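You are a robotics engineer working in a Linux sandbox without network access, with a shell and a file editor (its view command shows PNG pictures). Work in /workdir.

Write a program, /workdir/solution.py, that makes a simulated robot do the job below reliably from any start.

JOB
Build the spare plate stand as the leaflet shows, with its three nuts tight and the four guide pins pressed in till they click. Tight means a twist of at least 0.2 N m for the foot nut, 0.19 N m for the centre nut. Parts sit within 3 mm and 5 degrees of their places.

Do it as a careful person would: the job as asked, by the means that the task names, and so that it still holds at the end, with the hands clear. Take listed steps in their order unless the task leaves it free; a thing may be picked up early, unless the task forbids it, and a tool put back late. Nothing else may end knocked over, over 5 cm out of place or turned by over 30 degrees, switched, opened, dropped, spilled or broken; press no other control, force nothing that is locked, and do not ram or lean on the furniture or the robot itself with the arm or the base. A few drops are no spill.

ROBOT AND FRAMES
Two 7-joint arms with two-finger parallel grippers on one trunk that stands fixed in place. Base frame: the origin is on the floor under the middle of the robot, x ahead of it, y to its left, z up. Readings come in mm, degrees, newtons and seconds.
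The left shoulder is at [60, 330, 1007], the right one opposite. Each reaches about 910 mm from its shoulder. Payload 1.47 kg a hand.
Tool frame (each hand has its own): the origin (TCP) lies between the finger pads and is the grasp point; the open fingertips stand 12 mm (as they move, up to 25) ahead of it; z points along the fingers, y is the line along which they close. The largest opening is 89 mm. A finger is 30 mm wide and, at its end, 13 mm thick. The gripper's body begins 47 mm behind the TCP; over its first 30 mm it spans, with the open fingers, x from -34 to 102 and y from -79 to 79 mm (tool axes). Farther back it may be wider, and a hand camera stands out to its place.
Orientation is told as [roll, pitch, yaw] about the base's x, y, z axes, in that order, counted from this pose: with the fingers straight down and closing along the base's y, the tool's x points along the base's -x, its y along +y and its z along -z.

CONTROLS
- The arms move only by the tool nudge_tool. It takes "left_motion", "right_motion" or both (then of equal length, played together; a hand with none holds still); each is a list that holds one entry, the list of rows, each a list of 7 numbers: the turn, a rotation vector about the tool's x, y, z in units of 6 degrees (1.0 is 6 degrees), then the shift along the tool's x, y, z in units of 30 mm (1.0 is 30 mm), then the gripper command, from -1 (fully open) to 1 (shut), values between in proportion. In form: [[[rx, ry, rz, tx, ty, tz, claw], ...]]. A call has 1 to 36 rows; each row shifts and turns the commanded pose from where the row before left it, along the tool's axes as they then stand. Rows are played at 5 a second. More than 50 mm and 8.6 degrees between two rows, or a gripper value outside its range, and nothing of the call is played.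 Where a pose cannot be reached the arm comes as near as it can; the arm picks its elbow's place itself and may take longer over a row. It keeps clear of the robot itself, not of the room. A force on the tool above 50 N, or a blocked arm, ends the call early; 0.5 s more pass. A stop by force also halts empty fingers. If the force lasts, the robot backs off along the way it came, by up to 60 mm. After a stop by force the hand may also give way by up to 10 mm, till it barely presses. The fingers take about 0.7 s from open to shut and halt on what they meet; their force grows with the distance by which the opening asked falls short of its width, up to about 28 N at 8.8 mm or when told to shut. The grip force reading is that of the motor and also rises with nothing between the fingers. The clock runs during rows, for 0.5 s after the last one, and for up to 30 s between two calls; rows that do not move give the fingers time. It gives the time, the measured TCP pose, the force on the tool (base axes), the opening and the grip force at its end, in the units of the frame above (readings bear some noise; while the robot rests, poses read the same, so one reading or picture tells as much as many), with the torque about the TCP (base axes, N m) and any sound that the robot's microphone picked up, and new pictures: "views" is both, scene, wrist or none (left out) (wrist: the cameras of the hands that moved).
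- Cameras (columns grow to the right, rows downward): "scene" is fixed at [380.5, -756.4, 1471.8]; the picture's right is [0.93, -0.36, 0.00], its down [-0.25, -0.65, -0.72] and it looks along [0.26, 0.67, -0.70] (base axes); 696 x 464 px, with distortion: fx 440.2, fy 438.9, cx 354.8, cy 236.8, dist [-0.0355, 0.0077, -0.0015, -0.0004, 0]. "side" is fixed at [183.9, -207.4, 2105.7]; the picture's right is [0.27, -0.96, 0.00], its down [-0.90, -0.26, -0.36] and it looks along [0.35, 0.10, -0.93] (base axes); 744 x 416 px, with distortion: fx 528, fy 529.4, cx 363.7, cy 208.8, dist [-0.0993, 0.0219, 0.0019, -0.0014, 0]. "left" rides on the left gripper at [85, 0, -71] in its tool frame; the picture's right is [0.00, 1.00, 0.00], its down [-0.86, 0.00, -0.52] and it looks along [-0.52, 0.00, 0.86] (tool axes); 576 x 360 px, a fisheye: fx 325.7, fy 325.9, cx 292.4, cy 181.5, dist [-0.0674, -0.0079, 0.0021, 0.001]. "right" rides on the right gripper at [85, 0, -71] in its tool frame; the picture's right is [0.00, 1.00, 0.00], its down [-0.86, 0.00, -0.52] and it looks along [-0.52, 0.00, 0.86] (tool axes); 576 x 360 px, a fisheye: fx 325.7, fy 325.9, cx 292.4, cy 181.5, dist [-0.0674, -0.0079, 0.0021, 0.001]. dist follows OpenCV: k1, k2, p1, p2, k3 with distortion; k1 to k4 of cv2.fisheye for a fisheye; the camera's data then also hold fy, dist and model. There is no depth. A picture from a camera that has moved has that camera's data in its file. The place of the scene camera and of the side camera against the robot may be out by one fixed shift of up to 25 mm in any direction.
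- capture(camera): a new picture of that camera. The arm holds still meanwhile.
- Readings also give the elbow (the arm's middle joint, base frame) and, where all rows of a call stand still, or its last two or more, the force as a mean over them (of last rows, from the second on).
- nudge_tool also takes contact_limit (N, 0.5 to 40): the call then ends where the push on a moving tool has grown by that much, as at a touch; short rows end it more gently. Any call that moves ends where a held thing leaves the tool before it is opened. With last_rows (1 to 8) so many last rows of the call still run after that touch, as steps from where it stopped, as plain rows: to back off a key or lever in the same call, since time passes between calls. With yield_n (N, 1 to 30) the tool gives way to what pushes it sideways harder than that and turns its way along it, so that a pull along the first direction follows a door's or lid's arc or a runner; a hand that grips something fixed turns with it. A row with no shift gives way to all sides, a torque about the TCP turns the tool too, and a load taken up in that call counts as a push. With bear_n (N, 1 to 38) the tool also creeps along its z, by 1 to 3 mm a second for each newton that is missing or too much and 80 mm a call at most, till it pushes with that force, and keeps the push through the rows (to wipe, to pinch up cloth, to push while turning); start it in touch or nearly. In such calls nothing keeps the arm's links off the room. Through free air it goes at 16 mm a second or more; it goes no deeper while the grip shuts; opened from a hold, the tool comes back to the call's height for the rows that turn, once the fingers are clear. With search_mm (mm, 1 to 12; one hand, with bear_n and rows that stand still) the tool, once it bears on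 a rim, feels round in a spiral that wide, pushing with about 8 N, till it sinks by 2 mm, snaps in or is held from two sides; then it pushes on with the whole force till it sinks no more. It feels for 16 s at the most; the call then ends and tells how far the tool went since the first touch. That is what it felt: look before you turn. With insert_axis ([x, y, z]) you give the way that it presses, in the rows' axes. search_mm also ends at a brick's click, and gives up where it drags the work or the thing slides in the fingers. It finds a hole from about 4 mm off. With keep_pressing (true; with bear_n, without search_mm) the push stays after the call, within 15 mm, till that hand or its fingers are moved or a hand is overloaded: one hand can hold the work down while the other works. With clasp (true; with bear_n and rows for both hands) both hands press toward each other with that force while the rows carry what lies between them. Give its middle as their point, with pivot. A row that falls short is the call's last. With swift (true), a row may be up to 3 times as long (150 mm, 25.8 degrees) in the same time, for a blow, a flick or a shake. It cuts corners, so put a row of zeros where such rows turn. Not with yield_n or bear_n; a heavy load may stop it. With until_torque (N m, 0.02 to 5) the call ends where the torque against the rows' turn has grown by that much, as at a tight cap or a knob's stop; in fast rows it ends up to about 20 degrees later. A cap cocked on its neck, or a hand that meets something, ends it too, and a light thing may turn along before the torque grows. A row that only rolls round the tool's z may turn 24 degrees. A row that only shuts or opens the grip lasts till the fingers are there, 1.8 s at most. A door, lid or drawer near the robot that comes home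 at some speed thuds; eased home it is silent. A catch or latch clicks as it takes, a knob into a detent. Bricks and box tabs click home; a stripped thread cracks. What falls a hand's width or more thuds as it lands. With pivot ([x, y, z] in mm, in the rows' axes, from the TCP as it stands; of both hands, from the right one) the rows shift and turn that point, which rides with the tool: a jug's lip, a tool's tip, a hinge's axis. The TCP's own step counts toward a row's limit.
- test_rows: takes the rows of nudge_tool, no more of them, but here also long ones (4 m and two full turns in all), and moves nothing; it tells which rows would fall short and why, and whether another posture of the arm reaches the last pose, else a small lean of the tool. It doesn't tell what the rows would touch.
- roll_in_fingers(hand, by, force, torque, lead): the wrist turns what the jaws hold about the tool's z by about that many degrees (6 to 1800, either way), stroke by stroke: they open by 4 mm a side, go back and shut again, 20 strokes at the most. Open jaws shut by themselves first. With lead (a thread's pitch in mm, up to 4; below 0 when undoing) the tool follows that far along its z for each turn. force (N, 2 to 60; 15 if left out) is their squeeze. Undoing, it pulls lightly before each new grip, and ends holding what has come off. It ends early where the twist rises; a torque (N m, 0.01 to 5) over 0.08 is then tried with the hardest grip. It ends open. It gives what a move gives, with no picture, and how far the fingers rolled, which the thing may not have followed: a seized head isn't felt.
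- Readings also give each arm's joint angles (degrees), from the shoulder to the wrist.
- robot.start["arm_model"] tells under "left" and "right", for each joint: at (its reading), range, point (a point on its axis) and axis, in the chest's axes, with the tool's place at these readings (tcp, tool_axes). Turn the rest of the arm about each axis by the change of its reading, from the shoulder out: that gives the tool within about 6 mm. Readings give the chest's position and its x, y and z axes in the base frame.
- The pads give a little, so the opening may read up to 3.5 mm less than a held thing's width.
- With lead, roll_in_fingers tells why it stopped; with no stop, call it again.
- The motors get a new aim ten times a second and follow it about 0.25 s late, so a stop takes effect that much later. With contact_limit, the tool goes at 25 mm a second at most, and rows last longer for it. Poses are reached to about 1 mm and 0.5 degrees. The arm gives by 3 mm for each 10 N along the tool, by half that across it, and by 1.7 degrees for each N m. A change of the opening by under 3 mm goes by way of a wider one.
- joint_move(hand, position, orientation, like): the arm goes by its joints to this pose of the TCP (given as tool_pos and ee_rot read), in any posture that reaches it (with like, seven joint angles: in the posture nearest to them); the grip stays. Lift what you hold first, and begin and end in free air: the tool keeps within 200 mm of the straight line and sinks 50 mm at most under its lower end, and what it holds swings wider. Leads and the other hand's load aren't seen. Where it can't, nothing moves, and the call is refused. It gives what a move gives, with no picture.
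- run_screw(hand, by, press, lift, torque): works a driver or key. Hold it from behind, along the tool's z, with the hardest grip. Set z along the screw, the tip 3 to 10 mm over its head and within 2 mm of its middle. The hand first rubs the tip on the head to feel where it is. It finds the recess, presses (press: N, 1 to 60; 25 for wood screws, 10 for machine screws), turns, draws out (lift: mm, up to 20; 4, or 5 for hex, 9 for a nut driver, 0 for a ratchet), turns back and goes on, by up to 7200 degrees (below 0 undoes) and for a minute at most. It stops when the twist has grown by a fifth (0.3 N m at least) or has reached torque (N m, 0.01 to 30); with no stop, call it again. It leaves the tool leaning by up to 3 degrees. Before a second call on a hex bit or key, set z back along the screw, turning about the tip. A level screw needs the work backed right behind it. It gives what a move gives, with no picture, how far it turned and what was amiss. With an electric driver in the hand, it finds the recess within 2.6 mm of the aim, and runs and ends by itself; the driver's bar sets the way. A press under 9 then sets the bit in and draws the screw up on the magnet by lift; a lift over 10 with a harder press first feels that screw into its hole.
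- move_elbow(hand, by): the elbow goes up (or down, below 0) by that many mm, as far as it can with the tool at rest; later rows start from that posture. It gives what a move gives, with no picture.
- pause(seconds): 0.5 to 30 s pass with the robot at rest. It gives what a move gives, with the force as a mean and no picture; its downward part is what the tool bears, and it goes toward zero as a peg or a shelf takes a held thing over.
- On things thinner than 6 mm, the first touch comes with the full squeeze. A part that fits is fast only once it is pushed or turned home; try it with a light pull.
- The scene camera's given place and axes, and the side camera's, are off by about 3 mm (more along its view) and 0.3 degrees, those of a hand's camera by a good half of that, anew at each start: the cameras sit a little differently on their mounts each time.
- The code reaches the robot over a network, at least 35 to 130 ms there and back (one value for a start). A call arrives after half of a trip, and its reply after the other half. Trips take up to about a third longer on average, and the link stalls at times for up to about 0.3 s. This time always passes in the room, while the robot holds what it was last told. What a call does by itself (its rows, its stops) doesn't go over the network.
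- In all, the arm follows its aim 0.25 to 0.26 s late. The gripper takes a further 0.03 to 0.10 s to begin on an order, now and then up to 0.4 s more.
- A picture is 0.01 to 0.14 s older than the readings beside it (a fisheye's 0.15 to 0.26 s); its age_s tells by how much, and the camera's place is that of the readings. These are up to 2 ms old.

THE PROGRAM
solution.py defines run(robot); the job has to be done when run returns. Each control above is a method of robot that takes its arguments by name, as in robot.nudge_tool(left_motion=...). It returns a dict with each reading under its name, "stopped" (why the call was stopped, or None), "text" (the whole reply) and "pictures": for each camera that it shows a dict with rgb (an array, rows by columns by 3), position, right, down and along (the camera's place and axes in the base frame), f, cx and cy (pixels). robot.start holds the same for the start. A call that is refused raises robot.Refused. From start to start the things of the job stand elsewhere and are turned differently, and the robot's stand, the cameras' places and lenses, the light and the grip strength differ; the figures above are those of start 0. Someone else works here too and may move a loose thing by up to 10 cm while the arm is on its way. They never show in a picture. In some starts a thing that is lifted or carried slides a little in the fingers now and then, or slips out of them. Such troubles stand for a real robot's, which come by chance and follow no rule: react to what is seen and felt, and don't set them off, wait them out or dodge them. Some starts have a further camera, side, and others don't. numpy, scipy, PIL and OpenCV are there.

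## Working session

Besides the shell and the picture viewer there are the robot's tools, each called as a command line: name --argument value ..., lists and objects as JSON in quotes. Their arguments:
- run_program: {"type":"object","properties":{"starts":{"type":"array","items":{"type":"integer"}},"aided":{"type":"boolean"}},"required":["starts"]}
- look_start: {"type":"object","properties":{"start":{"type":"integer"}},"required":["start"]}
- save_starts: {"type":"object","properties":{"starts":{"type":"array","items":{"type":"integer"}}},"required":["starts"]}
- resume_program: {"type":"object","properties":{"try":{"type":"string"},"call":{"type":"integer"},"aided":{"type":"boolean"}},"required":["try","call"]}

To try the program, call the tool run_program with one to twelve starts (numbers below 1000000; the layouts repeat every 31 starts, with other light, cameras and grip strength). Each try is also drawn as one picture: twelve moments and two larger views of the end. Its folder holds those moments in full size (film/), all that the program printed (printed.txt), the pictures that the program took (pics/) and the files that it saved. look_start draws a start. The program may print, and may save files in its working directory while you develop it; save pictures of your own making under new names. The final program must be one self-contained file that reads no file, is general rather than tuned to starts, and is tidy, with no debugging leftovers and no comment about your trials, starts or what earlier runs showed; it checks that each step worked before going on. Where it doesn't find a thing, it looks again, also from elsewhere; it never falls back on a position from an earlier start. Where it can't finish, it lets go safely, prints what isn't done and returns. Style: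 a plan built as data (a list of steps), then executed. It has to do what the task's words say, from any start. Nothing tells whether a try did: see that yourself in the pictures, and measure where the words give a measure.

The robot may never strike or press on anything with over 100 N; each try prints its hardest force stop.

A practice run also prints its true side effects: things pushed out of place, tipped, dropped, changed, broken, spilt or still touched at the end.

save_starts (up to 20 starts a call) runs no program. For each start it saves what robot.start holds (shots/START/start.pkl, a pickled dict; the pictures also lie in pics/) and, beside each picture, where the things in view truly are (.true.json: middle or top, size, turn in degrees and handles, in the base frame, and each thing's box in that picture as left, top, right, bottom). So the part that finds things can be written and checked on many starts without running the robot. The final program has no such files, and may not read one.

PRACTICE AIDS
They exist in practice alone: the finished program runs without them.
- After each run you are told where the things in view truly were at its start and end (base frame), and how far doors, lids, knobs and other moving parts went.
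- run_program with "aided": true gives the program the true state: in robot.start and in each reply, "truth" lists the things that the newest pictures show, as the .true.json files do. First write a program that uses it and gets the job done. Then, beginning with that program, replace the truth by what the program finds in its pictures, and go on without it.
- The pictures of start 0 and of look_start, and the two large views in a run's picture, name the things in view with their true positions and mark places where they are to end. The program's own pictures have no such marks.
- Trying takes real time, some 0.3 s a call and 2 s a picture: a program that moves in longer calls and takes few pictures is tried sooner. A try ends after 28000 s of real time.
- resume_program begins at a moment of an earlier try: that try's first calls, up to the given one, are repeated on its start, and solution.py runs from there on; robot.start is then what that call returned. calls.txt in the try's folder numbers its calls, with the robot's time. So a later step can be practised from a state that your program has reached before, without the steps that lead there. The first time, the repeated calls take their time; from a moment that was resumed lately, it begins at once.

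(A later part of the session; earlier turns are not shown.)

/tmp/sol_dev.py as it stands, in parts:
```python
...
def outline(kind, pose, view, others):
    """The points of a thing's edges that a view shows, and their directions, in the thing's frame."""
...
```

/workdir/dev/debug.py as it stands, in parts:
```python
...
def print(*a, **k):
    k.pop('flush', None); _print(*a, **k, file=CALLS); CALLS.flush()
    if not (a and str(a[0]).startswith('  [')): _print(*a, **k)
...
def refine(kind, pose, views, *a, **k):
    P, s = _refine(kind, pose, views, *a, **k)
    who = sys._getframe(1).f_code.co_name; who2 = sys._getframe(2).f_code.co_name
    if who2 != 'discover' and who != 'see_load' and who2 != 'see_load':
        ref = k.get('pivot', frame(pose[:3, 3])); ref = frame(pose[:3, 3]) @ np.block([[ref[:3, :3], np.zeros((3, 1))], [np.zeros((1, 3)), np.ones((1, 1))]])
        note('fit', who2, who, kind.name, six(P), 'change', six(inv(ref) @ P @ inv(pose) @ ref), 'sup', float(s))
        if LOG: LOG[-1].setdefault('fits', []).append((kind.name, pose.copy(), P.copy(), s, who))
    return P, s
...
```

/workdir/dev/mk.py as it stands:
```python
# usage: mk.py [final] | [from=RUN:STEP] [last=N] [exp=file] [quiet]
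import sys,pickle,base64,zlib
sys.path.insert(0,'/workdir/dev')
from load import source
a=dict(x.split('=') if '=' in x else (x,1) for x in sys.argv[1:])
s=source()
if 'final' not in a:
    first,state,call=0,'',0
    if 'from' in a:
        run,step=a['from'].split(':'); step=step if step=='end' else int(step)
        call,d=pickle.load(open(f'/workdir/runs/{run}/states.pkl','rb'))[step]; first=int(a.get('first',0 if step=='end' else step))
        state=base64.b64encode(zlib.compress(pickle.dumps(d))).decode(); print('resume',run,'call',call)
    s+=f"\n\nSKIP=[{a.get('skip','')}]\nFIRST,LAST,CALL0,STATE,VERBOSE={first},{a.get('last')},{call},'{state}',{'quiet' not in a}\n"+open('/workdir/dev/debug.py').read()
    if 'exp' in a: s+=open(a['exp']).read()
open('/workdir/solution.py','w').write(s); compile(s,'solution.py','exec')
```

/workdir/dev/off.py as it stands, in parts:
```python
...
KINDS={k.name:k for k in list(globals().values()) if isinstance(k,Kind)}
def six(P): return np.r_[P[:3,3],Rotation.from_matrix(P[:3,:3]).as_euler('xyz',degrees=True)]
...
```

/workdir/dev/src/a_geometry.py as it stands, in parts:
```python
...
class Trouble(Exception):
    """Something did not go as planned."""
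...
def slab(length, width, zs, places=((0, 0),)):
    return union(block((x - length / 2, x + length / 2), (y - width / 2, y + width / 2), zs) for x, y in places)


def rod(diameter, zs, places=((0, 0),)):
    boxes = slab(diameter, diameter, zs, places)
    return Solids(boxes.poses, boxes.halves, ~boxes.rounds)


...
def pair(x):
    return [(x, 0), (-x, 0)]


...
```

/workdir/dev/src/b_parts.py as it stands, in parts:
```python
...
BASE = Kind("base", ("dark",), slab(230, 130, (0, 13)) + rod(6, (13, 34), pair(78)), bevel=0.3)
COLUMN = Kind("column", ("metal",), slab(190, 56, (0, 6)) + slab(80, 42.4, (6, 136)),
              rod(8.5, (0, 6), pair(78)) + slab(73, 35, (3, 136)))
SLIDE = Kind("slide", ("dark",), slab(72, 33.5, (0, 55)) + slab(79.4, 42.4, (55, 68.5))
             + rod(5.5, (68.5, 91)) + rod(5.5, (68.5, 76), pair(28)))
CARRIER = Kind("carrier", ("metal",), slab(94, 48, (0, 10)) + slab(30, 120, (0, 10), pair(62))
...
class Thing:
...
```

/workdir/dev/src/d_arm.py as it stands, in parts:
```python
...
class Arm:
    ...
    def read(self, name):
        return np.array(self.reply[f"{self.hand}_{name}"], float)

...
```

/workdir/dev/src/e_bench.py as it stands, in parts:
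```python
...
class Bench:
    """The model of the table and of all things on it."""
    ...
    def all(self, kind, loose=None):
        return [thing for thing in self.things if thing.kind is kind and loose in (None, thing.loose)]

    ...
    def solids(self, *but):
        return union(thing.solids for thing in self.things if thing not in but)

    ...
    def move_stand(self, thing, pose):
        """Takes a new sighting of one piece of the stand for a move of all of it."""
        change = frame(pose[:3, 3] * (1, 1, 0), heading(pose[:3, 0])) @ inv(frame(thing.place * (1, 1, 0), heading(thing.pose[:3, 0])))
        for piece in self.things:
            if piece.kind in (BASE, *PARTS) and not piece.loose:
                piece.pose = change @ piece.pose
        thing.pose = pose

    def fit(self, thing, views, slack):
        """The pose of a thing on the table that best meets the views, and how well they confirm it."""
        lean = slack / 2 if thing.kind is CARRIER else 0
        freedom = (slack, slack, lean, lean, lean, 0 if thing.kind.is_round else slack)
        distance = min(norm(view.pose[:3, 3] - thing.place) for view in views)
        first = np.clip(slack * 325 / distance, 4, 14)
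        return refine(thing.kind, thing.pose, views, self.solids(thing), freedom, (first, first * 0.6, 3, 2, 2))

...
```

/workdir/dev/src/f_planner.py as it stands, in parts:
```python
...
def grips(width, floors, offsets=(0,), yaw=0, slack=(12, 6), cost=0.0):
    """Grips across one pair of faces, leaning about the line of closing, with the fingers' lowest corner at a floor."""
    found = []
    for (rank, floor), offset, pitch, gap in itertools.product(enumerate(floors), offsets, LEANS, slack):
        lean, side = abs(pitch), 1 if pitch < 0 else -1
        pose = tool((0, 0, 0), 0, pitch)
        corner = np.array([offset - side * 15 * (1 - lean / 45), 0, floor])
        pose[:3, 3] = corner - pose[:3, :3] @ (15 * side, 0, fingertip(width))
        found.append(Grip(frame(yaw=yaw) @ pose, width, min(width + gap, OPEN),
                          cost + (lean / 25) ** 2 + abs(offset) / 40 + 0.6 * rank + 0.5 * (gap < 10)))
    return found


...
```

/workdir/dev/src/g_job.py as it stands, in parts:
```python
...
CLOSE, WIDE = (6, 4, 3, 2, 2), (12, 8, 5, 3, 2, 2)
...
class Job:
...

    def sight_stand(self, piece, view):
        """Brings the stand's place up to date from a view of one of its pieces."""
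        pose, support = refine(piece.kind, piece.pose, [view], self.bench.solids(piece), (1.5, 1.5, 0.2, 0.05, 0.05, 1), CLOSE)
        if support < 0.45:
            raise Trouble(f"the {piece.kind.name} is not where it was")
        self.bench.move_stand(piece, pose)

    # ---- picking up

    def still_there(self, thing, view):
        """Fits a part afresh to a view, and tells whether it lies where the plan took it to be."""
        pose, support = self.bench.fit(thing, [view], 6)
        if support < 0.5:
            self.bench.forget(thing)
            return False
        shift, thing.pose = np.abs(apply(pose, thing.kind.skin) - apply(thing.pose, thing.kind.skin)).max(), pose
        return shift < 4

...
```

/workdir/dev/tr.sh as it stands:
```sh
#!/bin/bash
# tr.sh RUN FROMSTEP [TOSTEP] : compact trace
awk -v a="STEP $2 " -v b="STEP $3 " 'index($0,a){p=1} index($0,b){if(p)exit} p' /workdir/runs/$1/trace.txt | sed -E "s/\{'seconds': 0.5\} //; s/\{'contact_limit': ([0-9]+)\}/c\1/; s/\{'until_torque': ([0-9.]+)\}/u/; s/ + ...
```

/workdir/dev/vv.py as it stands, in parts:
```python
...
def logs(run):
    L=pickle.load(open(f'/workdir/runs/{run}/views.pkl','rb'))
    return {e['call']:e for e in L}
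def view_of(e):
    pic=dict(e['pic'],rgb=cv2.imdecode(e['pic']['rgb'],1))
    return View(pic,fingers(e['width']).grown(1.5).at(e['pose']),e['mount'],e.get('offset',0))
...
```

run_program --starts '[3,4,5,7,11,12]' --aided true

```text
start 3: the program ran to its end; ended at 913 s after 510 calls; force stops 0; side effects: none; picture: runs/020_start3/film.png
truly, at the start (base frame, mm): stand column middle [754.0, 321.0, 808.0], turned -86.0 degrees; stand slide middle [778.0, 118.0, 785.0], turned -166.0 degrees; nest carrier middle [620.0, -215.0, 760.0], turned -90.0 degrees; nest rail middle [562.0, 378.0, 748.0], turned -41.0 degrees; nest rail middle [683.0, 348.0, 748.0], turned -89.0 degrees; foot nut middle [532.0, -7.0, 748.0], turned 56.0 degrees; foot nut middle [916.0, 255.0, 748.0], turned -74.0 degrees; centre nut middle [617.0, 229.0, 746.0], turned -43.0 degrees; guide pin middle [733.0, -94.0, 759.0], turned 65.0 degrees; guide pin middle [631.0, -475.0, 759.0], turned 140.0 degrees; guide pin middle [535.0, -267.0, 759.0], turned 160.0 degrees; guide pin middle [746.0, -286.0, 759.0], turned 28.0 degrees; wooden rest middle [620.0, -215.0, 746.0], turned -90.0 degrees; stand base middle [630.0, 25.0, 757.0], turned -90.0 degrees; parts holder middle [630.0, -380.0, 748.0], turned -90.0 degrees
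truly, at the end (base frame, mm): stand column middle [631.0, 26.0, 821.0], turned -90.0 degrees; stand slide middle [630.0, 26.0, 879.0], turned 90.0 degrees; nest carrier middle [623.0, -212.0, 760.0], turned -90.0 degrees; nest rail middle [562.0, 378.0, 748.0], turned -41.0 degrees; nest rail middle [683.0, 348.0, 748.0], turned -89.0 degrees; foot nut middle [630.0, 104.0, 767.0], turned -66.0 degrees; foot nut middle [630.0, -52.0, 767.0], turned -78.0 degrees; centre nut middle [617.0, 229.0, 746.0], turned -43.0 degrees; guide pin middle [733.0, -94.0, 759.0], turned 65.0 degrees; guide pin middle [631.0, -475.0, 759.0], turned 140.0 degrees; guide pin middle [535.0, -267.0, 759.0], turned 160.0 degrees; guide pin middle [746.0, -286.0, 759.0], turned 28.0 degrees; wooden rest middle [621.0, -215.0, 746.0], turned -90.0 degrees; parts holder middle [630.0, -380.0, 748.0], turned -90.0 degrees; leaflet middle [874.0, -253.0, 873.0], turned -89.0 degrees; stand base middle [630.0, 26.0, 757.0], turned -90.0 degrees
lay the carrier on the slide: the slide is not where it was
lay the carrier on the slide: the slide is not where it was
lay the carrier on the slide: the slide is not where it was
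lay the carrier on the slide: the slide is not where it was
END call 510 t 913 real 1370 cpu 51

start 4: the program ran to its end; ended at 844 s after 446 calls; force stops 0; side effects: none; picture: runs/020_start4/film.png
truly, at the start (base frame, mm): stand column middle [746.0, 236.0, 808.0], turned -88.0 degrees; stand slide middle [917.0, 188.0, 785.0], turned 44.0 degrees; nest carrier middle [660.0, -248.0, 757.0], turned 146.0 degrees; nest rail middle [533.0, 251.0, 748.0], turned 103.0 degrees; nest rail middle [629.0, 227.0, 748.0], turned -145.0 degrees; foot nut middle [574.0, 148.0, 748.0], turned -177.0 degrees; foot nut middle [856.0, 20.0, 748.0], turned 143.0 degrees; centre nut middle [744.0, -440.0, 746.0], turned 120.0 degrees; guide pin middle [716.0, -515.0, 759.0], turned 43.0 degrees; guide pin middle [533.0, -136.0, 759.0], turned 54.0 degrees; guide pin middle [548.0, -413.0, 759.0], turned -16.0 degrees; guide pin middle [623.0, -527.0, 759.0], turned -151.0 degrees; stand base middle [630.0, -25.0, 757.0], turned -90.0 degrees; wooden rest middle [605.0, -251.0, 746.0], turned -105.0 degrees; tin lid middle [530.0, 588.0, 757.0], turned -90.0 degrees
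truly, at the end (base frame, mm): stand column middle [630.0, -25.0, 821.0], turned -90.0 degrees; stand slide middle [924.0, 192.0, 785.0], turned 15.0 degrees; nest carrier middle [660.0, -248.0, 757.0], turned 146.0 degrees; nest rail middle [533.0, 251.0, 748.0], turned 103.0 degrees; nest rail middle [629.0, 227.0, 748.0], turned -145.0 degrees; foot nut middle [630.0, 53.0, 767.0], turned -131.0 degrees; foot nut middle [630.0, -103.0, 767.0], turned 162.0 degrees; centre nut middle [744.0, -440.0, 746.0], turned 120.0 degrees; guide pin middle [716.0, -515.0, 759.0], turned 43.0 degrees; guide pin middle [533.0, -136.0, 759.0], turned 54.0 degrees; guide pin middle [548.0, -413.0, 759.0], turned -16.0 degrees; guide pin middle [623.0, -527.0, 759.0], turned -151.0 degrees; stand base middle [630.0, -25.0, 757.0], turned -90.0 degrees; parts holder middle [630.0, -430.0, 748.0], turned -90.0 degrees; wooden rest middle [605.0, -251.0, 746.0], turned -105.0 degrees
put the slide in the column: the column is not where it was
put the slide in the column: the part slipped out of the left hand
put the slide in the column: the column is not where it was
put the slide in the column: the column is not where it was
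END call 446 t 844 real 1233 cpu 63

start 5: the program ran to its end; ended at 929 s after 511 calls; force stops 0; side effects: none; picture: runs/020_start5/film.png
truly, at the start (base frame, mm): stand column middle [804.0, 143.0, 808.0], turned -78.0 degrees; stand slide middle [598.0, 270.0, 785.0], turned -107.0 degrees; nest carrier middle [620.0, -165.0, 760.0], turned -90.0 degrees; nest rail middle [580.0, 467.0, 748.0], turned 104.0 degrees; nest rail middle [662.0, 459.0, 748.0], turned -105.0 degrees; foot nut middle [660.0, 352.0, 748.0], turned -77.0 degrees; foot nut middle [516.0, 49.0, 748.0], turned -135.0 degrees; centre nut middle [713.0, 241.0, 746.0], turned 170.0 degrees; guide pin middle [723.0, -136.0, 759.0], turned 97.0 degrees; guide pin middle [700.0, -293.0, 759.0], turned -53.0 degrees; guide pin middle [556.0, -265.0, 759.0], turned -24.0 degrees; guide pin middle [605.0, -413.0, 759.0], turned 55.0 degrees; stand base middle [630.0, 75.0, 757.0], turned -90.0 degrees; wooden rest middle [620.0, -165.0, 746.0], turned -90.0 degrees
truly, at the end (base frame, mm): stand column middle [631.0, 76.0, 821.0], turned -90.0 degrees; stand slide middle [631.0, 75.0, 879.0], turned 90.0 degrees; nest carrier middle [627.0, -164.0, 760.0], turned -91.0 degrees; nest rail middle [580.0, 467.0, 748.0], turned 104.0 degrees; nest rail middle [662.0, 459.0, 748.0], turned -105.0 degrees; foot nut middle [630.0, -3.0, 767.0], turned 146.0 degrees; foot nut middle [630.0, 153.0, 767.0], turned 28.0 degrees; centre nut middle [713.0, 241.0, 746.0], turned 170.0 degrees; guide pin middle [723.0, -136.0, 759.0], turned 97.0 degrees; guide pin middle [700.0, -293.0, 759.0], turned -53.0 degrees; guide pin middle [556.0, -265.0, 759.0], turned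 -24.0 degrees; guide pin middle [605.0, -413.0, 759.0], turned 55.0 degrees; wooden rest middle [622.0, -165.0, 746.0], turned -90.0 degrees; parts holder middle [630.0, -330.0, 748.0], turned -90.0 degrees; leaflet middle [884.0, -215.0, 873.0], turned -90.0 degrees; stand base middle [630.0, 75.0, 757.0], turned -90.0 degrees
set the column on the base: the column is still not in its place
lay the carrier on the slide: the slide is not where it was
lay the carrier on the slide: the slide is not where it was
lay the carrier on the slide: the slide is not where it was
lay the carrier on the slide: the part slipped out of the left hand
END call 511 t 928 real 1267 cpu 59

start 7: the program ran to its end; ended at 938 s after 518 calls; force stops 0; side effects: none; picture: runs/020_start7/film.png
truly, at the start (base frame, mm): stand column middle [735.0, 328.0, 808.0], turned -22.0 degrees; stand slide middle [681.0, 152.0, 785.0], turned 162.0 degrees; nest carrier middle [566.0, -251.0, 760.0], turned -100.0 degrees; nest rail middle [546.0, 296.0, 748.0], turned 105.0 degrees; nest rail middle [845.0, 67.0, 748.0], turned -83.0 degrees; foot nut middle [585.0, 136.0, 748.0], turned -124.0 degrees; foot nut middle [479.0, 39.0, 748.0], turned -113.0 degrees; centre nut middle [772.0, -6.0, 746.0], turned -19.0 degrees; guide pin middle [543.0, -505.0, 759.0], turned -38.0 degrees; guide pin middle [503.0, -424.0, 759.0], turned 132.0 degrees; guide pin middle [707.0, -186.0, 759.0], turned -91.0 degrees; guide pin middle [487.0, -479.0, 759.0], turned -85.0 degrees; wooden rest middle [566.0, -251.0, 746.0], turned -100.0 degrees; parts holder middle [580.0, -430.0, 748.0], turned -90.0 degrees; stand base middle [580.0, -25.0, 757.0], turned -90.0 degrees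; leaflet middle [834.0, -315.0, 873.0], turned -90.0 degrees
truly, at the end (base frame, mm): stand column middle [581.0, -24.0, 821.0], turned -91.0 degrees; stand slide middle [580.0, -23.0, 879.0], turned 89.0 degrees; nest carrier middle [566.0, -249.0, 760.0], turned -100.0 degrees; nest rail middle [546.0, 296.0, 748.0], turned 105.0 degrees; nest rail middle [845.0, 67.0, 748.0], turned -83.0 degrees; foot nut middle [582.0, 54.0, 767.0], turned -39.0 degrees; foot nut middle [580.0, -102.0, 767.0], turned -31.0 degrees; centre nut middle [772.0, -6.0, 746.0], turned -19.0 degrees; guide pin middle [543.0, -505.0, 759.0], turned -38.0 degrees; guide pin middle [503.0, -424.0, 759.0], turned 132.0 degrees; guide pin middle [707.0, -186.0, 759.0], turned -91.0 degrees; guide pin middle [487.0, -479.0, 759.0], turned -85.0 degrees; wooden rest middle [565.0, -250.0, 746.0], turned -100.0 degrees; parts holder middle [580.0, -430.0, 748.0], turned -90.0 degrees; stand base middle [581.0, -24.0, 757.0], turned -91.0 degrees; leaflet middle [834.0, -315.0, 873.0], turned -90.0 degrees
lay the carrier on the slide: the slide is not where it was
lay the carrier on the slide: the slide is not where it was
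lay the carrier on the slide: the slide is not where it was
lay the carrier on the slide: the slide is not where it was
END call 518 t 938 real 1346 cpu 58

start 11: the program ran to its end; ended at 885 s after 483 calls; force stops 0; side effects: none; picture: runs/020_start11/film.png
truly, at the start (base frame, mm): stand column middle [683.0, 257.0, 808.0], turned -88.0 degrees; stand slide middle [619.0, 70.0, 785.0], turned -138.0 degrees; nest carrier middle [516.0, -220.0, 756.0], turned -4.0 degrees; nest rail middle [432.0, 333.0, 748.0], turned -60.0 degrees; nest rail middle [550.0, 318.0, 748.0], turned 159.0 degrees; foot nut middle [762.0, -1.0, 748.0], turned -162.0 degrees; foot nut middle [526.0, 249.0, 748.0], turned 165.0 degrees; centre nut middle [440.0, 232.0, 746.0], turned 48.0 degrees; guide pin middle [527.0, -498.0, 759.0], turned 42.0 degrees; guide pin middle [571.0, -62.0, 759.0], turned -157.0 degrees; guide pin middle [383.0, -342.0, 759.0], turned 49.0 degrees; guide pin middle [393.0, -399.0, 759.0], turned -58.0 degrees; tin lid middle [380.0, 638.0, 757.0], turned -90.0 degrees; stand base middle [480.0, 25.0, 757.0], turned -90.0 degrees; wooden rest middle [493.0, -225.0, 746.0], turned -75.0 degrees; steriliser tin middle [380.0, 852.0, 758.0], turned -90.0 degrees
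truly, at the end (base frame, mm): stand column middle [480.0, 25.0, 821.0], turned -90.0 degrees; stand slide middle [480.0, 24.0, 879.0], turned 90.0 degrees; nest carrier middle [517.0, -215.0, 756.0], turned -4.0 degrees; nest rail middle [432.0, 333.0, 748.0], turned -60.0 degrees; nest rail middle [550.0, 318.0, 748.0], turned 159.0 degrees; foot nut middle [479.0, -53.0, 767.0], turned -18.0 degrees; foot nut middle [480.0, 103.0, 767.0], turned -97.0 degrees; centre nut middle [440.0, 232.0, 746.0], turned 48.0 degrees; guide pin middle [527.0, -498.0, 759.0], turned 42.0 degrees; guide pin middle [571.0, -62.0, 759.0], turned -157.0 degrees; guide pin middle [383.0, -342.0, 759.0], turned 49.0 degrees; guide pin middle [393.0, -399.0, 759.0], turned -58.0 degrees; wooden rest middle [494.0, -223.0, 746.0], turned -75.0 degrees; parts holder middle [480.0, -380.0, 748.0], turned -90.0 degrees; leaflet middle [734.0, -265.0, 873.0], turned -90.0 degrees; stand base middle [479.0, 25.0, 757.0], turned -90.0 degrees
lay the carrier on the slide: the slide is not where it was
lay the carrier on the slide: the slide is not where it was
lay the carrier on the slide: the slide is not where it was
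lay the carrier on the slide: the slide is not where it was
END call 483 t 885 real 1289 cpu 56

start 12: the program ran to its end; ended at 905 s after 486 calls; force stops 0; side effects: none; picture: runs/020_start12/film.png
truly, at the start (base frame, mm): stand column middle [800.0, 260.0, 808.0], turned -5.0 degrees; stand slide middle [576.0, 161.0, 785.0], turned 87.0 degrees; nest carrier middle [596.0, -240.0, 760.0], turned 84.0 degrees; nest rail middle [471.0, 281.0, 748.0], turned 85.0 degrees; nest rail middle [608.0, 283.0, 748.0], turned -76.0 degrees; foot nut middle [745.0, 132.0, 748.0], turned 73.0 degrees; foot nut middle [688.0, 29.0, 748.0], turned -108.0 degrees; centre nut middle [837.0, 1.0, 746.0], turned 28.0 degrees; guide pin middle [499.0, -227.0, 759.0], turned 5.0 degrees; guide pin middle [602.0, -349.0, 759.0], turned -136.0 degrees; guide pin middle [494.0, -475.0, 759.0], turned 38.0 degrees; guide pin middle [697.0, -215.0, 759.0], turned 66.0 degrees; wooden rest middle [570.0, -258.0, 746.0], turned -98.0 degrees; stand base middle [580.0, -25.0, 757.0], turned -90.0 degrees; parts holder middle [580.0, -430.0, 748.0], turned -90.0 degrees; leaflet middle [821.0, -323.0, 873.0], turned -90.0 degrees
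truly, at the end (base frame, mm): stand column middle [580.0, -25.0, 821.0], turned -91.0 degrees; stand slide middle [580.0, -25.0, 879.0], turned 89.0 degrees; nest carrier middle [599.0, -239.0, 760.0], turned 85.0 degrees; nest rail middle [471.0, 281.0, 748.0], turned 85.0 degrees; nest rail middle [608.0, 283.0, 748.0], turned -76.0 degrees; foot nut middle [579.0, -102.0, 767.0], turned 70.0 degrees; foot nut middle [581.0, 53.0, 767.0], turned -124.0 degrees; centre nut middle [837.0, 1.0, 746.0], turned 28.0 degrees; guide pin middle [499.0, -227.0, 759.0], turned 5.0 degrees; guide pin middle [602.0, -349.0, 759.0], turned -136.0 degrees; guide pin middle [494.0, -475.0, 759.0], turned 38.0 degrees; guide pin middle [697.0, -215.0, 759.0], turned 66.0 degrees; wooden rest middle [572.0, -259.0, 746.0], turned -98.0 degrees; parts holder middle [580.0, -430.0, 748.0], turned -90.0 degrees; stand base middle [580.0, -24.0, 757.0], turned -91.0 degrees; leaflet middle [821.0, -323.0, 873.0], turned -90.0 degrees
lay the carrier on the slide: the slide is not where it was
lay the carrier on the slide: the slide is not where it was
lay the carrier on the slide: the slide is not where it was
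lay the carrier on the slide: the slide is not where it was
END call 486 t 905 real 1268 cpu 54
```

```bash
cd /workdir; for s in 3 4 5 7 11 12; do echo == $s; grep -h "sight_stand\|DROP\|slipped" runs/020_start$s/trace.txt | sed -E 's/ +/ /g; s/fit (take_aim|tighten) sight_stand//; s/\[[0-9. -]+\] change//' | cut -c1-250 | awk '{printf "%s |", $0} END {print ""}' | sed -E 's/ -?0\. / /g; s/-0\.0[0-9]|0\.0[0-9]/0/g; s/ +/ /g' | cut -c1-1500; done
```

```text
== 3
 [62 121] base [-0. 0 -0. 0] sup 1.0 | [65 124] base [ 0 0 -0. 0] sup 1.0 | [90 161] base [ 0.14 -0.26 0 0. 0.34] sup 0.64 | [93 163] base [ 0.41 -0.35 0 0. 0] sup 0.6 | [101 170] base [-0.33 0 0 -0. 0] sup 0.71 | [112 183] base [ 0.23 0 0 0 -0.31] sup 0.95 | [247 473] base [ 0.55 0.97 0 0. -0.24] sup 1.0 | [250 475] base [-0.26 0.71 0 0. 0] sup 0.97 | [261 496] base [0 0.14 0 -0. 0] sup 0.78 | [393 768] column [-0.29 -1.1 0 0 0.16] sup 0.95 | [396 771] column [-0.13 0 0 0. 0] sup 0.96 | [420 807] slide [ 0. -0. -0.] sup 0.0 | [446 837] slide [ 0. -0. -0.] sup 0.0 | [473 869] slide [ 0. -0. -0.] sup 0.0 | [499 900] slide [ 0. -0. -0.] sup 0.0 |
== 4
 [62 122] base [ 0.27 -0.55 0 -0. 0] sup 1.0 | [65 125] base [-0.22 0 0. 0] sup 1.0 | [89 154] base [-0.12 0.11 0 0. 0.41] sup 0.63 | [92 159] base [ 0.21 -0.53 0 0. 0] sup 0.74 | [103 171] base [ 0.34 0.16 0 0. -0.25] sup 0.85 | [222 437] base [ 0.52 -0.2 0 -0. 0] sup 0.97 | [225 440] base [0 0 0 0. 0] sup 1.0 | [238 461] base [-0.43 -0.36 0 -0. 0] sup 0.89 | [359 741] column [-0. 0. 0. -0.] sup 0.0 |put the slide in the column: the part slipped out of the left hand | [385 771] DROP slide [923.34 190.91 766.68 0 0.16 13.53] [('stand slide', [922.0, 191.0, 785.0], 0, [740.0, 831.0])] | [408 800] column [-0. 0. 0. -0.] sup 0.0 | [436 834] column [-0. 0. 0. -0.] sup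 0.0 |
== 5
 [97 186] base [ 0.63 -0.46 -0. -0. ] sup 1.0 | [100 188] base [-0.16 0 0. 0] sup 1.0 | [145 251] base [ 0 0 0 0. 0] sup 0.68 | [148 255] base [-0.22 0.52 -0.11 0 0] sup 0.88 | [157 267] base [0 0.2 0 0. 0] sup 0.71 | [254 500] base [-0.18 0.27 -0. -0.35] sup 0.75 | [257 503] base [ 0.15 -0.14 0 0. 0] sup 0.94 | [263 508] base [-0.22 0.77 0 -0. 0.14] sup 0.87 | [277 531] base [ 0.59 -1.68 0 -0. 0] sup 0.82 | [395 800] column [-0.12 0.88 -0. 0] sup 0.93 | [398 803] column [-0.15 -0.3 0. 0.13] sup 0.92 | [407 811] column [ 0 0.2 0. 0] sup 0.93 | [430 839] slide [ 0. -0. -0.] sup 0.0 | [458 870] slide [ 0. -0. -0.] sup 0.0 | [484 899] slide [ 0. -0. -0.] sup 0.0 |lay the carrier on the slide: the part slipped out of the left hand | [510 927] DROP carrier [ 607.87 -148.74 971.55 -0.36 0.45 89.98] [('nest carrier', [627.0, -164.0, 760.0], 0, [752.0, 769.0])] |
== 7
 [62 122] base [ 0.1 -0.14 0 0. 0] sup 1.0 | [65 124] base [0 -0.23 0 0. 0] sup 1.0 | [109 184] base [ 0.33 -0.22 -0.11 0 0.17] sup 0.78 | [112 187] base [ 0.14 0 0 -0. 0.11] sup 0.76 | [120 194] base [-0.23 -0.23 -0.1 0 0] sup 0.79 | [133 208] base [-0.14 -0.28 0 0. 0] sup 0.95 | [274 524] base [ 1.43 1.12 0 -0. -0.84] sup 0.73 | [277 526] base [-0.14 0 0 -0. 0] sup 0.85 | [288 539] base [ 0.23 0.56 0 -0. -0.45] sup 0.74 | [395 792] column [-0.63 0.58 0 0. 0] sup 0.97 | [398 795] column [ 0.18 0 0 0 0] sup 0.97 | [424 832] slide [0. 0. 0. 0.] sup 0.0 | [451 863] slide [0. 0. 0. 0.] sup 0.0 | [479 895] slide [0. 0. 0. 0.] sup 0.0 | [506 924] slide [0. 0. 0. 0.] sup 0.0 |
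== 11
 [62 121] base [-0.22 0. 0. 0] sup 1.0 | [65 123] base [-0.13 0 0. ] sup 1.0 | [89 153] base [ 0.57 0.17 -0.1 0 0] sup 0.68 | [92 155] base [-0.12 -0.41 0 0 0.15] sup 0.82 | [99 161] base [-0.16 0.26 0 -0. -0.18] sup 0.9 | [112 182] base [-0.57 0.62 0 0 0.19] sup 0.91 | [232 450] base [0 -0.26 0 -0. 0] sup 0.86 | [235 453] base [-0.18 0.22 0 0 0 0] sup 0.87 | [245 464] base [ 0 0 0 -0. -0.15] sup 0.92 | [352 715] column [-0.26 -0.72 0 -0. 0] sup 0.99 | [355 717] column [ 0.18 -0.12 0 -0. 0] sup 0.95 | [363 724] column [-0.17 0.26 0 -0. 0] sup 0.98 | [388 760] slide [ 0. 0. 0.] sup 0.0 | [415 794] slide [ 0. 0. 0.] sup 0.0 | [442 827] slide [ 0. 0. 0.] sup 0.0 | [472 871] slide [ 0. 0. 0.] sup 0.0 |
== 12
 [62 122] base [-0.1 -0.49 0 0. 0] sup 1.0 | [65 124] base [ 0 0 0 -0. -0.1 ] sup 1.0 | [111 184] base [ 0.34 0.34 0 0. 0.26] sup 0.74 | [114 187] base [0 -0.24 0 -0. 0] sup 0.91 | [125 199] base [0 0.13 0 0. 0] sup 0.91 | [230 450] base [ 0.14 1.08 0 0. -0.43] sup 0.83 | [233 453] base [ 0.17 0.14 0 0. 0] sup 0.88 | [245 474] base [0 -0.95 -0.11 -0. -0.28] sup 0.84 | [365 758] column [-0.44 0.26 0. -0.18] sup 0.94 | [368 760] column [ -0.1 0. 0] sup 0.92 | [393 798] slide [ -0. 0. -0.] sup 0.0 | [420 830] slide [ -0. 0. -0.] sup 0.0 | [447 861] slide [ -0. 0. -0.] sup 0.0 | [474 891] slide [ -0. 0. -0.] sup 0.0 |
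```

```bash
cd /workdir; W=170 dev/tr.sh 020_start5 2 3 | grep -v "^[0-9]* [0-9.]* pause" | head -50
```

```text
 [46 77] STEP 2 set the column on the base
 [46 77] plan fit left column [803.2 142.65 740. 0. 0. 101.82] lean -46.0 cost 5.71 goal [629.76 74.89 753. ] cpu 0.04
47 99.2 r21 [398.7 -448.4 1082.5] [0.2 0.2 -179.8] F[-0.7 0.2 1.0] T[0.01 0.0 0.0] w88.7 0.0 
48 103.9 l20 [802.3 148.8 913.5] [0.2 -46.1 -78.3] F[-1.0 -0.4 -0.9] T[-0.01 -0.03 -0.01] w54.1 0.1 
 [50 105] fit still_there fit column [802.1 142.76 740. 0. 0. 98.04] change [-1.11 0.11 0. 0. 0. -3.78] sup 0.71
 [50 105] plan fit left column [802.1 142.76 740. 0. 0. 98.04] lean 25.0 cost 4.8 goal [629.76 74.89 753. ] cpu 0.02
51 109.7 l19 [804.3 143.4 927.5] [0.0 25.1 -172.0] F[0.4 0.5 2.8] T[-0.03 0.05 -0.02] w88.7 0.2 
 [53 111] fit still_there fit column [803.57 142.64 740. 0. 0. 101.87] change [1.47 -0.11 0. 0. 0. 3.83] sup 0.97
 [53 111] plan fit left column [803.57 142.64 740. 0. 0. 101.87] lean -46.0 cost 5.71 goal [629.76 74.89 753. ] cpu 0.04
54 115.6 l19 [803.0 148.7 912.2] [0.4 -46.0 -78.4] F[-0.6 0.1 0.0] T[0.01 0.03 -0.02] w53.8 0.0 
 [56 117] fit still_there fit column [802.29 142.76 740. 0. 0. 98.69] change [-1.28 0.11 0. 0. 0. -3.17] sup 0.61
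 [56 117] plan fit left column [802.29 142.76 740. 0. 0. 98.69] lean 25.0 cost 4.81 goal [629.76 74.89 753. ] cpu 0.03
57 121.3 l19 [802.5 143.3 925.5] [-0.1 25.1 -171.4] F[0.0 0.1 1.8] T[-0.01 0.03 -0.01] w88.9 0.1 
 [59 122] fit still_there fit column [803.63 142.56 740. 0. 0. 101.84] change [1.34 -0.2 0. 0. 0. 3.14] sup 0.98
 [59 122] plan fit left column [803.63 142.56 740. 0. 0. 101.84] lean -46.0 cost 5.72 goal [629.76 74.89 753. ] cpu 0.03
60 127.2 l19 [802.9 148.0 913.8] [-0.2 -45.8 -78.1] F[-0.7 0.1 0.2] T[-0.03 -0.02 0.0] w53.8 0.1 
 [62 128] fit still_there fit column [801.92 142.67 740. 0. 0. 98.1 ] change [-1.71 0.11 0. 0. 0. -3.74] sup 0.65
 [62 128] plan fit left column [801.92 142.67 740. 0. 0. 98.1 ] lean 25.0 cost 4.8 goal [629.76 74.89 753. ] cpu 0.04
63 133.4 l19 [802.7 143.6 921.7] [0.3 25.0 -171.6] F[-0.5 -1.4 0.3] T[-0.01 -0.02 -0.02] w88.9 0.0 
 [65 134] fit still_there fit column [803.41 142.51 740. 0. 0. 101.87] change [1.49 -0.16 0. 0. 0. 3.77] sup 0.97
 [65 134] plan fit left column [803.41 142.51 740. 0. 0. 101.87] lean -46.0 cost 5.71 goal [629.76 74.89 753. ] cpu 0.04
66 139.4 l19 [801.8 148.2 913.7] [0.0 -46.1 -78.0] F[0.3 0.8 0.2] T[-0.02 -0.01 0.01] w53.8 0.0 
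 [68 140] fit still_there fit column [802.14 142.87 740. 0. 0. 98.66] change [-1.28 0.36 0. 0. 0. -3.21] sup 0.67
 [68 140] plan fit left column [802.14 142.87 740. 0. 0. 98.66] lean 25.0 cost 4.8 goal [629.76 74.89 753. ] cpu 0.02
69 145.4 l19 [800.8 144.3 922.3] [-0.1 24.8 -171.5] F[0.4 -0.2 -0.4] T[0.02 0.02 0.0] w89.0 0.1 
 [71 146] fit still_there fit column [803.54 142.64 740. 0. 0. 101.84] change [1.4 -0.23 0. 0. 0. 3.18] sup 0.97
set the column on the base: the column is still not in its place
72 147.9 l2 [802.4 143.2 953.7] [0.0 24.9 -171.5] F[-0.2 0.0 -1.4] T[-0.02 0.0 0.01] w89.0 0.1 
 [72 148] STEP 2 set the column on the base
 [72 148] plan fit left column [803.54 142.64 740. 0. 0. 101.84] lean -46.0 cost 5.72 goal [629.76 74.89 753. ] cpu 0.04
73 152.3 l18 [801.9 149.3 913.3] [-0.1 -46.1 -78.2] F[0.4 -0.7 -0.8] T[-0.02 -0.01 -0.02] w53.9 0.0 
 [75 153] fit still_there fit column [802.87 142.66 740. 0. 0. 99.62] change [-0.67 0.02 0. 0. 0. -2.23] sup 0.67
 [75 153] plan fit left column [802.87 142.66 740. 0. 0. 99.62] lean 25.0 cost 4.83 goal [629.76 74.89 753. ] cpu 0.02
76 158.8 l19 [803.7 141.7 925.8] [-0.2 25.1 -170.3] F[-0.9 0.3 -0.5] T[0.01 -0.03 -0.01] w88.7 0.1 
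 [78 160] fit still_there fit column [803.64 142.55 740. 0. 0. 101.88] change [0.77 -0.11 0. 0. 0. 2.26] sup 0.96
 [78 160] plan fit left column [803.64 142.55 740. 0. 0. 101.88] lean -46.0 cost 5.72 goal [629.76 74.89 753. ] cpu 0.03
79 165.3 l19 [802.3 150.1 911.2] [-0.2 -46.1 -78.2] F[-0.3 0.1 0.0] T[-0.01 0.04 -0.03] w53.5 0.1 
 [81 166] fit still_there fit column [802.91 143.12 740. 0. 0. 99.93] change [-0.74 0.58 0. 0. 0. -1.95] sup 0.73
 [81 166] plan fit left column [802.91 143.12 740. 0. 0. 99.93] lean 25.0 cost 4.83 goal [629.76 74.89 753. ] cpu 0.04
82 171.4 l19 [803.5 143.2 923.5] [0.1 25.1 -169.9] F[0.6 0.1 -0.2] T[0.01 0.02 0.02] w89.0 0.1 
 [84 172] fit still_there fit column [803.44 142.47 740. 0. 0. 101.88] change [0.53 -0.65 0. 0. 0. 1.95] sup 0.97
85 174.5 l2 c8 [803.4 141.7 894.1] [0.1 25.0 -168.5] F[0.0 -0.4 0.1] T[-0.03 -0.01 0.01] w89.0 0.0 
86 176.1 l2 c8 [803.7 142.3 868.8] [0.1 25.0 -168.0] F[0.8 -0.8 -0.2] T[0.0 0.03 0.0] w89.0 0.1 
 [88 177] fit still_there fit column [803.54 142.37 740. 0. 0. 101.85] change [0.1 -0.1 0. 0. 0. -0.02] sup 0.93
89 178.2 l1 [804.5 143.3 863.3] [-0.3 25.3 -168.2] F[0.6 -0.5 -0.4] T[0.02 0.03 0.01] w89.0 0.3 
90 179.0 l1 [803.9 142.7 864.5] [0.1 25.0 -168.0] F[-0.2 0.1 0.6] T[0.01 0.0 0.0] w89.0 0.0 
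91 180.4 l1 [803.2 142.6 864.6] [0.0 25.0 -167.9] F[1.4 0.5 0.0] T[0.02 -0.1 0.0] w80.8 28.3 
 [93 182] fit carry_out take column [802.67 141.08 740.04 0.16 0. 101.97] change [-0.92 -1.05 0.04 -0.04 0.16 -0.03] sup 0.93
94 183.0 l3 [802.6 141.9 890.8] [-0.1 24.7 -168.0] F[0.2 0.2 -5.8] T[0.01 -0.01 0.02] w80.8 28.2 
95 185.1 l7 [631.6 76.4 920.9] [0.1 25.3 180.0] F[0.1 -1.5 -4.3] T[0.02 0.02 -0.01] w80.8 27.5 
```

```bash
cd /workdir; export OMP_NUM_THREADS=1; tail -16 runs/020_start5/trace.txt | sed -E 's/ +/ /g' | cut -c1-200; echo; grep -B14 "DROP" runs/020_start4/trace.txt | sed -E 's/ +/ /g' | cut -c1-200; python dev/vv.py 020_start5 50 53; cp /tmp/a.png /tmp/b.png;  python dev/vv.py 020_start4 359; python - <<'E'
import cv2,numpy as np
cv2.imwrite('/tmp/a.png',cv2.resize(np.vstack([cv2.imread('/tmp/b.png'),cv2.imread('/tmp/a.png')]),None,fx=.8,fy=.8))
E
```

```text
 [498 914] fit still_there fit carrier [ 620.35 -164.52 752.19 0.08 0.29 89.58] change [-0.1 -0.16 0.23 -0.09 0.07 0.03] sup 0.92
499 916.4 nudge l2 {'contact_limit': 8} [621.2, -162.7, 810.7] [0.0, 18.4, 89.5] F[-0.4, -0.2, -0.8] T[0.0, 0.01, -0.02] w60.0 0.1 
500 918.0 nudge l2 {'contact_limit': 8} [619.7, -161.9, 785.0] [0.1, 17.8, 89.6] F[0.1, 0.3, 0.6] T[0.04, 0.0, 0.01] w60.0 0.1 
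501 919.0 pause l {'seconds': 0.5} [619.7, -161.8, 785.0] [0.2, 17.8, 89.6] F[0.3, 0.5, -0.1] T[0.0, 0.0, 0.01] w60.0 0.0 
 [502 919] fit still_there fit carrier [ 620.24 -164.54 751.95 0.04 0.31 89.61] change [-0.1 -0.02 -0.25 -0.02 -0.04 0.03] sup 0.93
503 920.2 nudge l1 [620.5, -162.0, 781.3] [0.0, 18.5, 89.5] F[-0.5, 0.3, 0.3] T[0.01, -0.02, 0.0] w60.0 0.0 
504 921.6 nudge l1 [620.5, -162.0, 780.6] [0.0, 18.4, 89.5] F[0.8, 0.5, 0.4] T[-0.02, -0.04, 0.01] w48.0 27.7 
505 922.7 pause l {'seconds': 0.5} [620.5, -162.0, 780.6] [0.0, 18.4, 89.5] F[0.4, 0.4, -0.8] T[0.0, 0.0, -0.02] w48.0 27.8 
 [506 923] fit carry_out take carrier [ 619.96 -164.23 751.74 0.02 0.25 89.55] change [-0.52 0.31 -0.2 0.07 0.02 0.05] sup 0.94
507 924.2 nudge l3 [621.4, -161.4, 804.2] [0.0, 18.4, 89.5] F[0.6, 0.1, -2.3] T[-0.01, -0.01, 0.0] w48.0 27.8 
508 926.2 nudge l14 [608.2, -146.4, 1000.4] [-0.4, 18.6, 89.8] F[0.4, 1.7, 1.0] T[-0.1, 0.04, -0.03] w0.0 23.0 STOP row 8 (left): the held thing left the tool 
lay the carrier on the slide: the part slipped out of the left hand
509 927.3 pause l {'seconds': 0.5} [607.0, -148.1, 998.7] [-0.2, 18.7, 89.7] F[0.4, -0.9, 0.5] T[0.02, 0.01, -0.01] w0.0 22.7 
 [510 927] DROP carrier [ 607.87 -148.74 971.55 -0.36 0.45 89.98] [('nest carrier', [627.0, -164.0, 760.0], 0, [752.0, 769.0])]
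511 928.5 nudge l2 [606.8, -148.3, 1028.4] [-0.2, 18.7, 89.7] F[-0.1, -0.7, -0.1] T[-0.02, -0.05, -0.01] w0.0 22.9 
END call 511 t 928 real 1267 cpu 59

372 758.1 nudge l2 [901.8, 186.2, 884.0] [0.1, -54.5, 13.4] F[-0.1, -0.4, -0.3] T[0.0, -0.01, 0.02] w54.5 0.1 
373 759.2 pause l {'seconds': 0.5} [901.5, 185.5, 883.8] [0.1, -54.5, 13.4] F[-0.3, -0.3, 0.1] T[-0.01, -0.01, -0.01] w54.5 0.0 
 [374 759] fit still_there fit slide [922.63 190.35 740.02 0.1 0.27 13.52] change [-0.09 0.03 0. 0. 0. 0.06] sup 0.86
375 761.4 nudge l3 {'contact_limit': 8} [902.6, 183.2, 853.1] [0.2, -54.5, 13.3] F[-0.2, -0.6, 0.4] T[-0.04, -0.02, -0.02] w54.5 0.0 
376 763.0 nudge l2 {'contact_limit': 8} [900.4, 185.4, 826.9] [0.1, -55.0, 13.4] F[-0.1, 0.2, 0.2] T[-0.05, 0.02, -0.02] w54.5 0.1 
377 764.1 pause l {'seconds': 0.5} [900.5, 185.4, 827.3] [0.1, -55.0, 13.4] F[-0.7, -0.4, -0.8] T[-0.02, 0.0, 0.02] w54.5 0.1 
 [378 764] fit still_there fit slide [922.78 190.05 740.02 0.1 0.27 13.41] change [ 0.14 -0.3 0. -0. 0. -0.1 ] sup 0.9
379 765.2 nudge l1 [902.1, 185.3, 822.8] [0.1, -55.0, 13.5] F[1.0, 0.4, 1.4] T[0.02, -0.02, 0.04] w54.5 0.2 
380 766.7 nudge l1 [901.9, 185.4, 822.4] [0.3, -54.7, 13.2] F[-0.4, -0.1, 0.7] T[0.01, 0.04, 0.0] w42.7 24.8 
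381 767.8 pause l {'seconds': 0.5} [901.9, 185.4, 822.4] [0.3, -54.7, 13.2] F[0.3, -0.3, 0.3] T[-0.01, 0.04, 0.0] w42.7 24.7 
 [382 768] fit carry_out take slide [922.61 190.34 740.14 0.08 0.26 13.43] change [-0.03 -0.27 0.12 -0.09 -0.04 -0.01] sup 0.91
383 770.2 nudge l3 [902.5, 185.9, 848.9] [0.3, -54.8, 13.3] F[-0.1, 0.6, 0.1] T[-0.02, 0.0, 0.0] w0.0 18.7 STOP row 3 (left): the held thing left the tool 
put the slide in the column: the part slipped out of the left hand
384 771.3 pause l {'seconds': 0.5} [902.5, 185.9, 849.0] [0.3, -54.8, 13.3] F[0.6, 0.5, -0.3] T[0.01, 0.01, -0.04] w0.0 19.2 
 [385 771] DROP slide [923.34 190.91 766.68 0.08 0.16 13.53] [('stand slide', [922.0, 191.0, 785.0], 0, [740.0, 831.0])]
```

View /tmp/a.png

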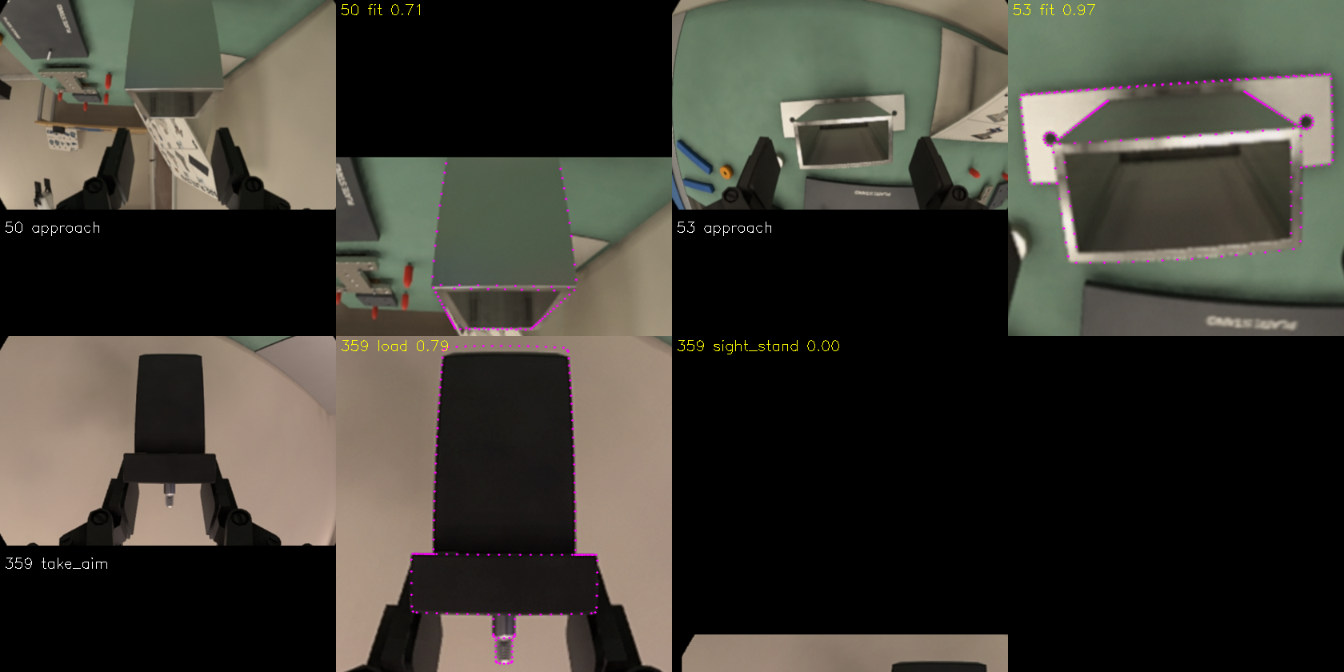

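```bash
cd /workdir; cat > dev/ed.py <<'E'
def sub(p,a,b):
    s=open('/workdir/dev/src/'+p).read(); assert s.count(a)==1,(p,a,s.count(a)); open('/workdir/dev/src/'+p,'w').write(s.replace(a,b))
def between(p,a,b,new):
    s=open('/workdir/dev/src/'+p).read(); i=s.index(a); j=s.index(b,i) if b else len(s); open('/workdir/dev/src/'+p,'w').write(s[:i]+new+s[j:])
E
python - <<'E'
exec(open('dev/ed.py').read())
sub('b_parts.py','rod(5.5, (68.5, 76), pair(28)))','rod(5.5, (68.5, 76), pair(28)), faint=slab(80, 40, (-1, 3)))')
sub('f_planner.py','''cost + (lean / 25) ** 2 + abs(offset) / 40''','''cost + (lean / (25 if pitch > 0 else 19)) ** 2 + abs(offset) / 40''')
between('g_job.py','    def sight_stand','    # ---- picking up','''    def sight_stand(self, parent, view):
        """Brings the stand's place up to date from a view of one of its pieces, or of a lower one if that is hidden."""
        for piece in [parent] + [piece for kind in (COLUMN, BASE) for piece in self.bench.all(kind, loose=False)]:
            others = self.bench.solids(piece)
            if len(outline(piece.kind, piece.pose, view, others)[0]) > 30:
                pose, support = refine(piece.kind, piece.pose, [view], others, (1.5, 1.5, 0.2, 0.05, 0.05, 1), CLOSE)
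                if support < 0.45:
                    raise Trouble(f"the {piece.kind.name} is not where it was")
                return self.bench.move_stand(piece, pose)

''')
sub('g_job.py','''        pose, support = self.bench.fit(thing, [view], 6)
        if support < 0.5:''','''        pose, support = self.bench.fit(thing, [view], 1.2)
        if support < 0.85:
            pose, support = max((pose, support), self.bench.fit(thing, [view], 6), key=lambda fit: fit[1] + 0.1 * (fit[0] is pose))
        if support < 0.5:''')
sub('e_bench.py','first = np.clip(slack * 325 / distance, 4, 14)','first = np.clip(slack * 325 / distance, 6, 14)')
E
export OMP_NUM_THREADS=1; cat > /tmp/t1.py <<'E'
import sys; sys.argv=sys.argv[:1]
exec(open('/workdir/dev/vv.py').read())
UPTO='z'
exec(open('/workdir/dev/off.py').read())
L=logs('020_start5')
for c in (50,56,62):
    e=L[c]; v=view_of(e); b=Bench(); b.things=[Thing(KINDS[n],p,l) for n,p,l,_ in e['things']]; t=b.all(COLUMN)[0]
    for sl in (1.2,6): P,s=b.fit(t,[v],sl); print(c,sl,six(P),s)
E
python /tmp/t1.py; python dev/p1.py 4 5 8 24 12 3; python dev/mk.py quiet skip=3,4,5,6,7,11
```

```text
50 1.2 [804.1 143.  740.    0.    0.  101.4] 0.6951219512195121
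50 6 [802.1 142.8 740.    0.    0.   98. ] 0.7073170731707317
56 1.2 [803.9 143.  740.    0.    0.  101.5] 0.6829268292682927
56 6 [802.3 142.8 740.    0.    0.   98.7] 0.6144578313253012
62 1.2 [803.8 142.8 740.    0.    0.  101.4] 0.6829268292682927
62 6 [801.9 142.7 740.    0.    0.   98.1] 0.654320987654321
4 [r-25 60] foo:l46/6[l-25 60] sli:l55x/6>twist slide[917. 188.]> sli:l46/6[r0 120] 4s
5  col:l46/6(0 slide 1 [162.5  12.5])[r-25 50][l-25 70][l0 120] 7s
8  col:l39/4[r-25 60][l39 70][r0 120] 5s
24 [r-25 60][l-25 60] sli:l46/6[r0 120] 6s
12 (0 slide 1 [162.5  -7.5])[r-25 60][l-25 50] cen:l65/10[r0 120] 10s
3 [r-25 60] foo:l46/6[l-25 60][l0 120] 5s
```

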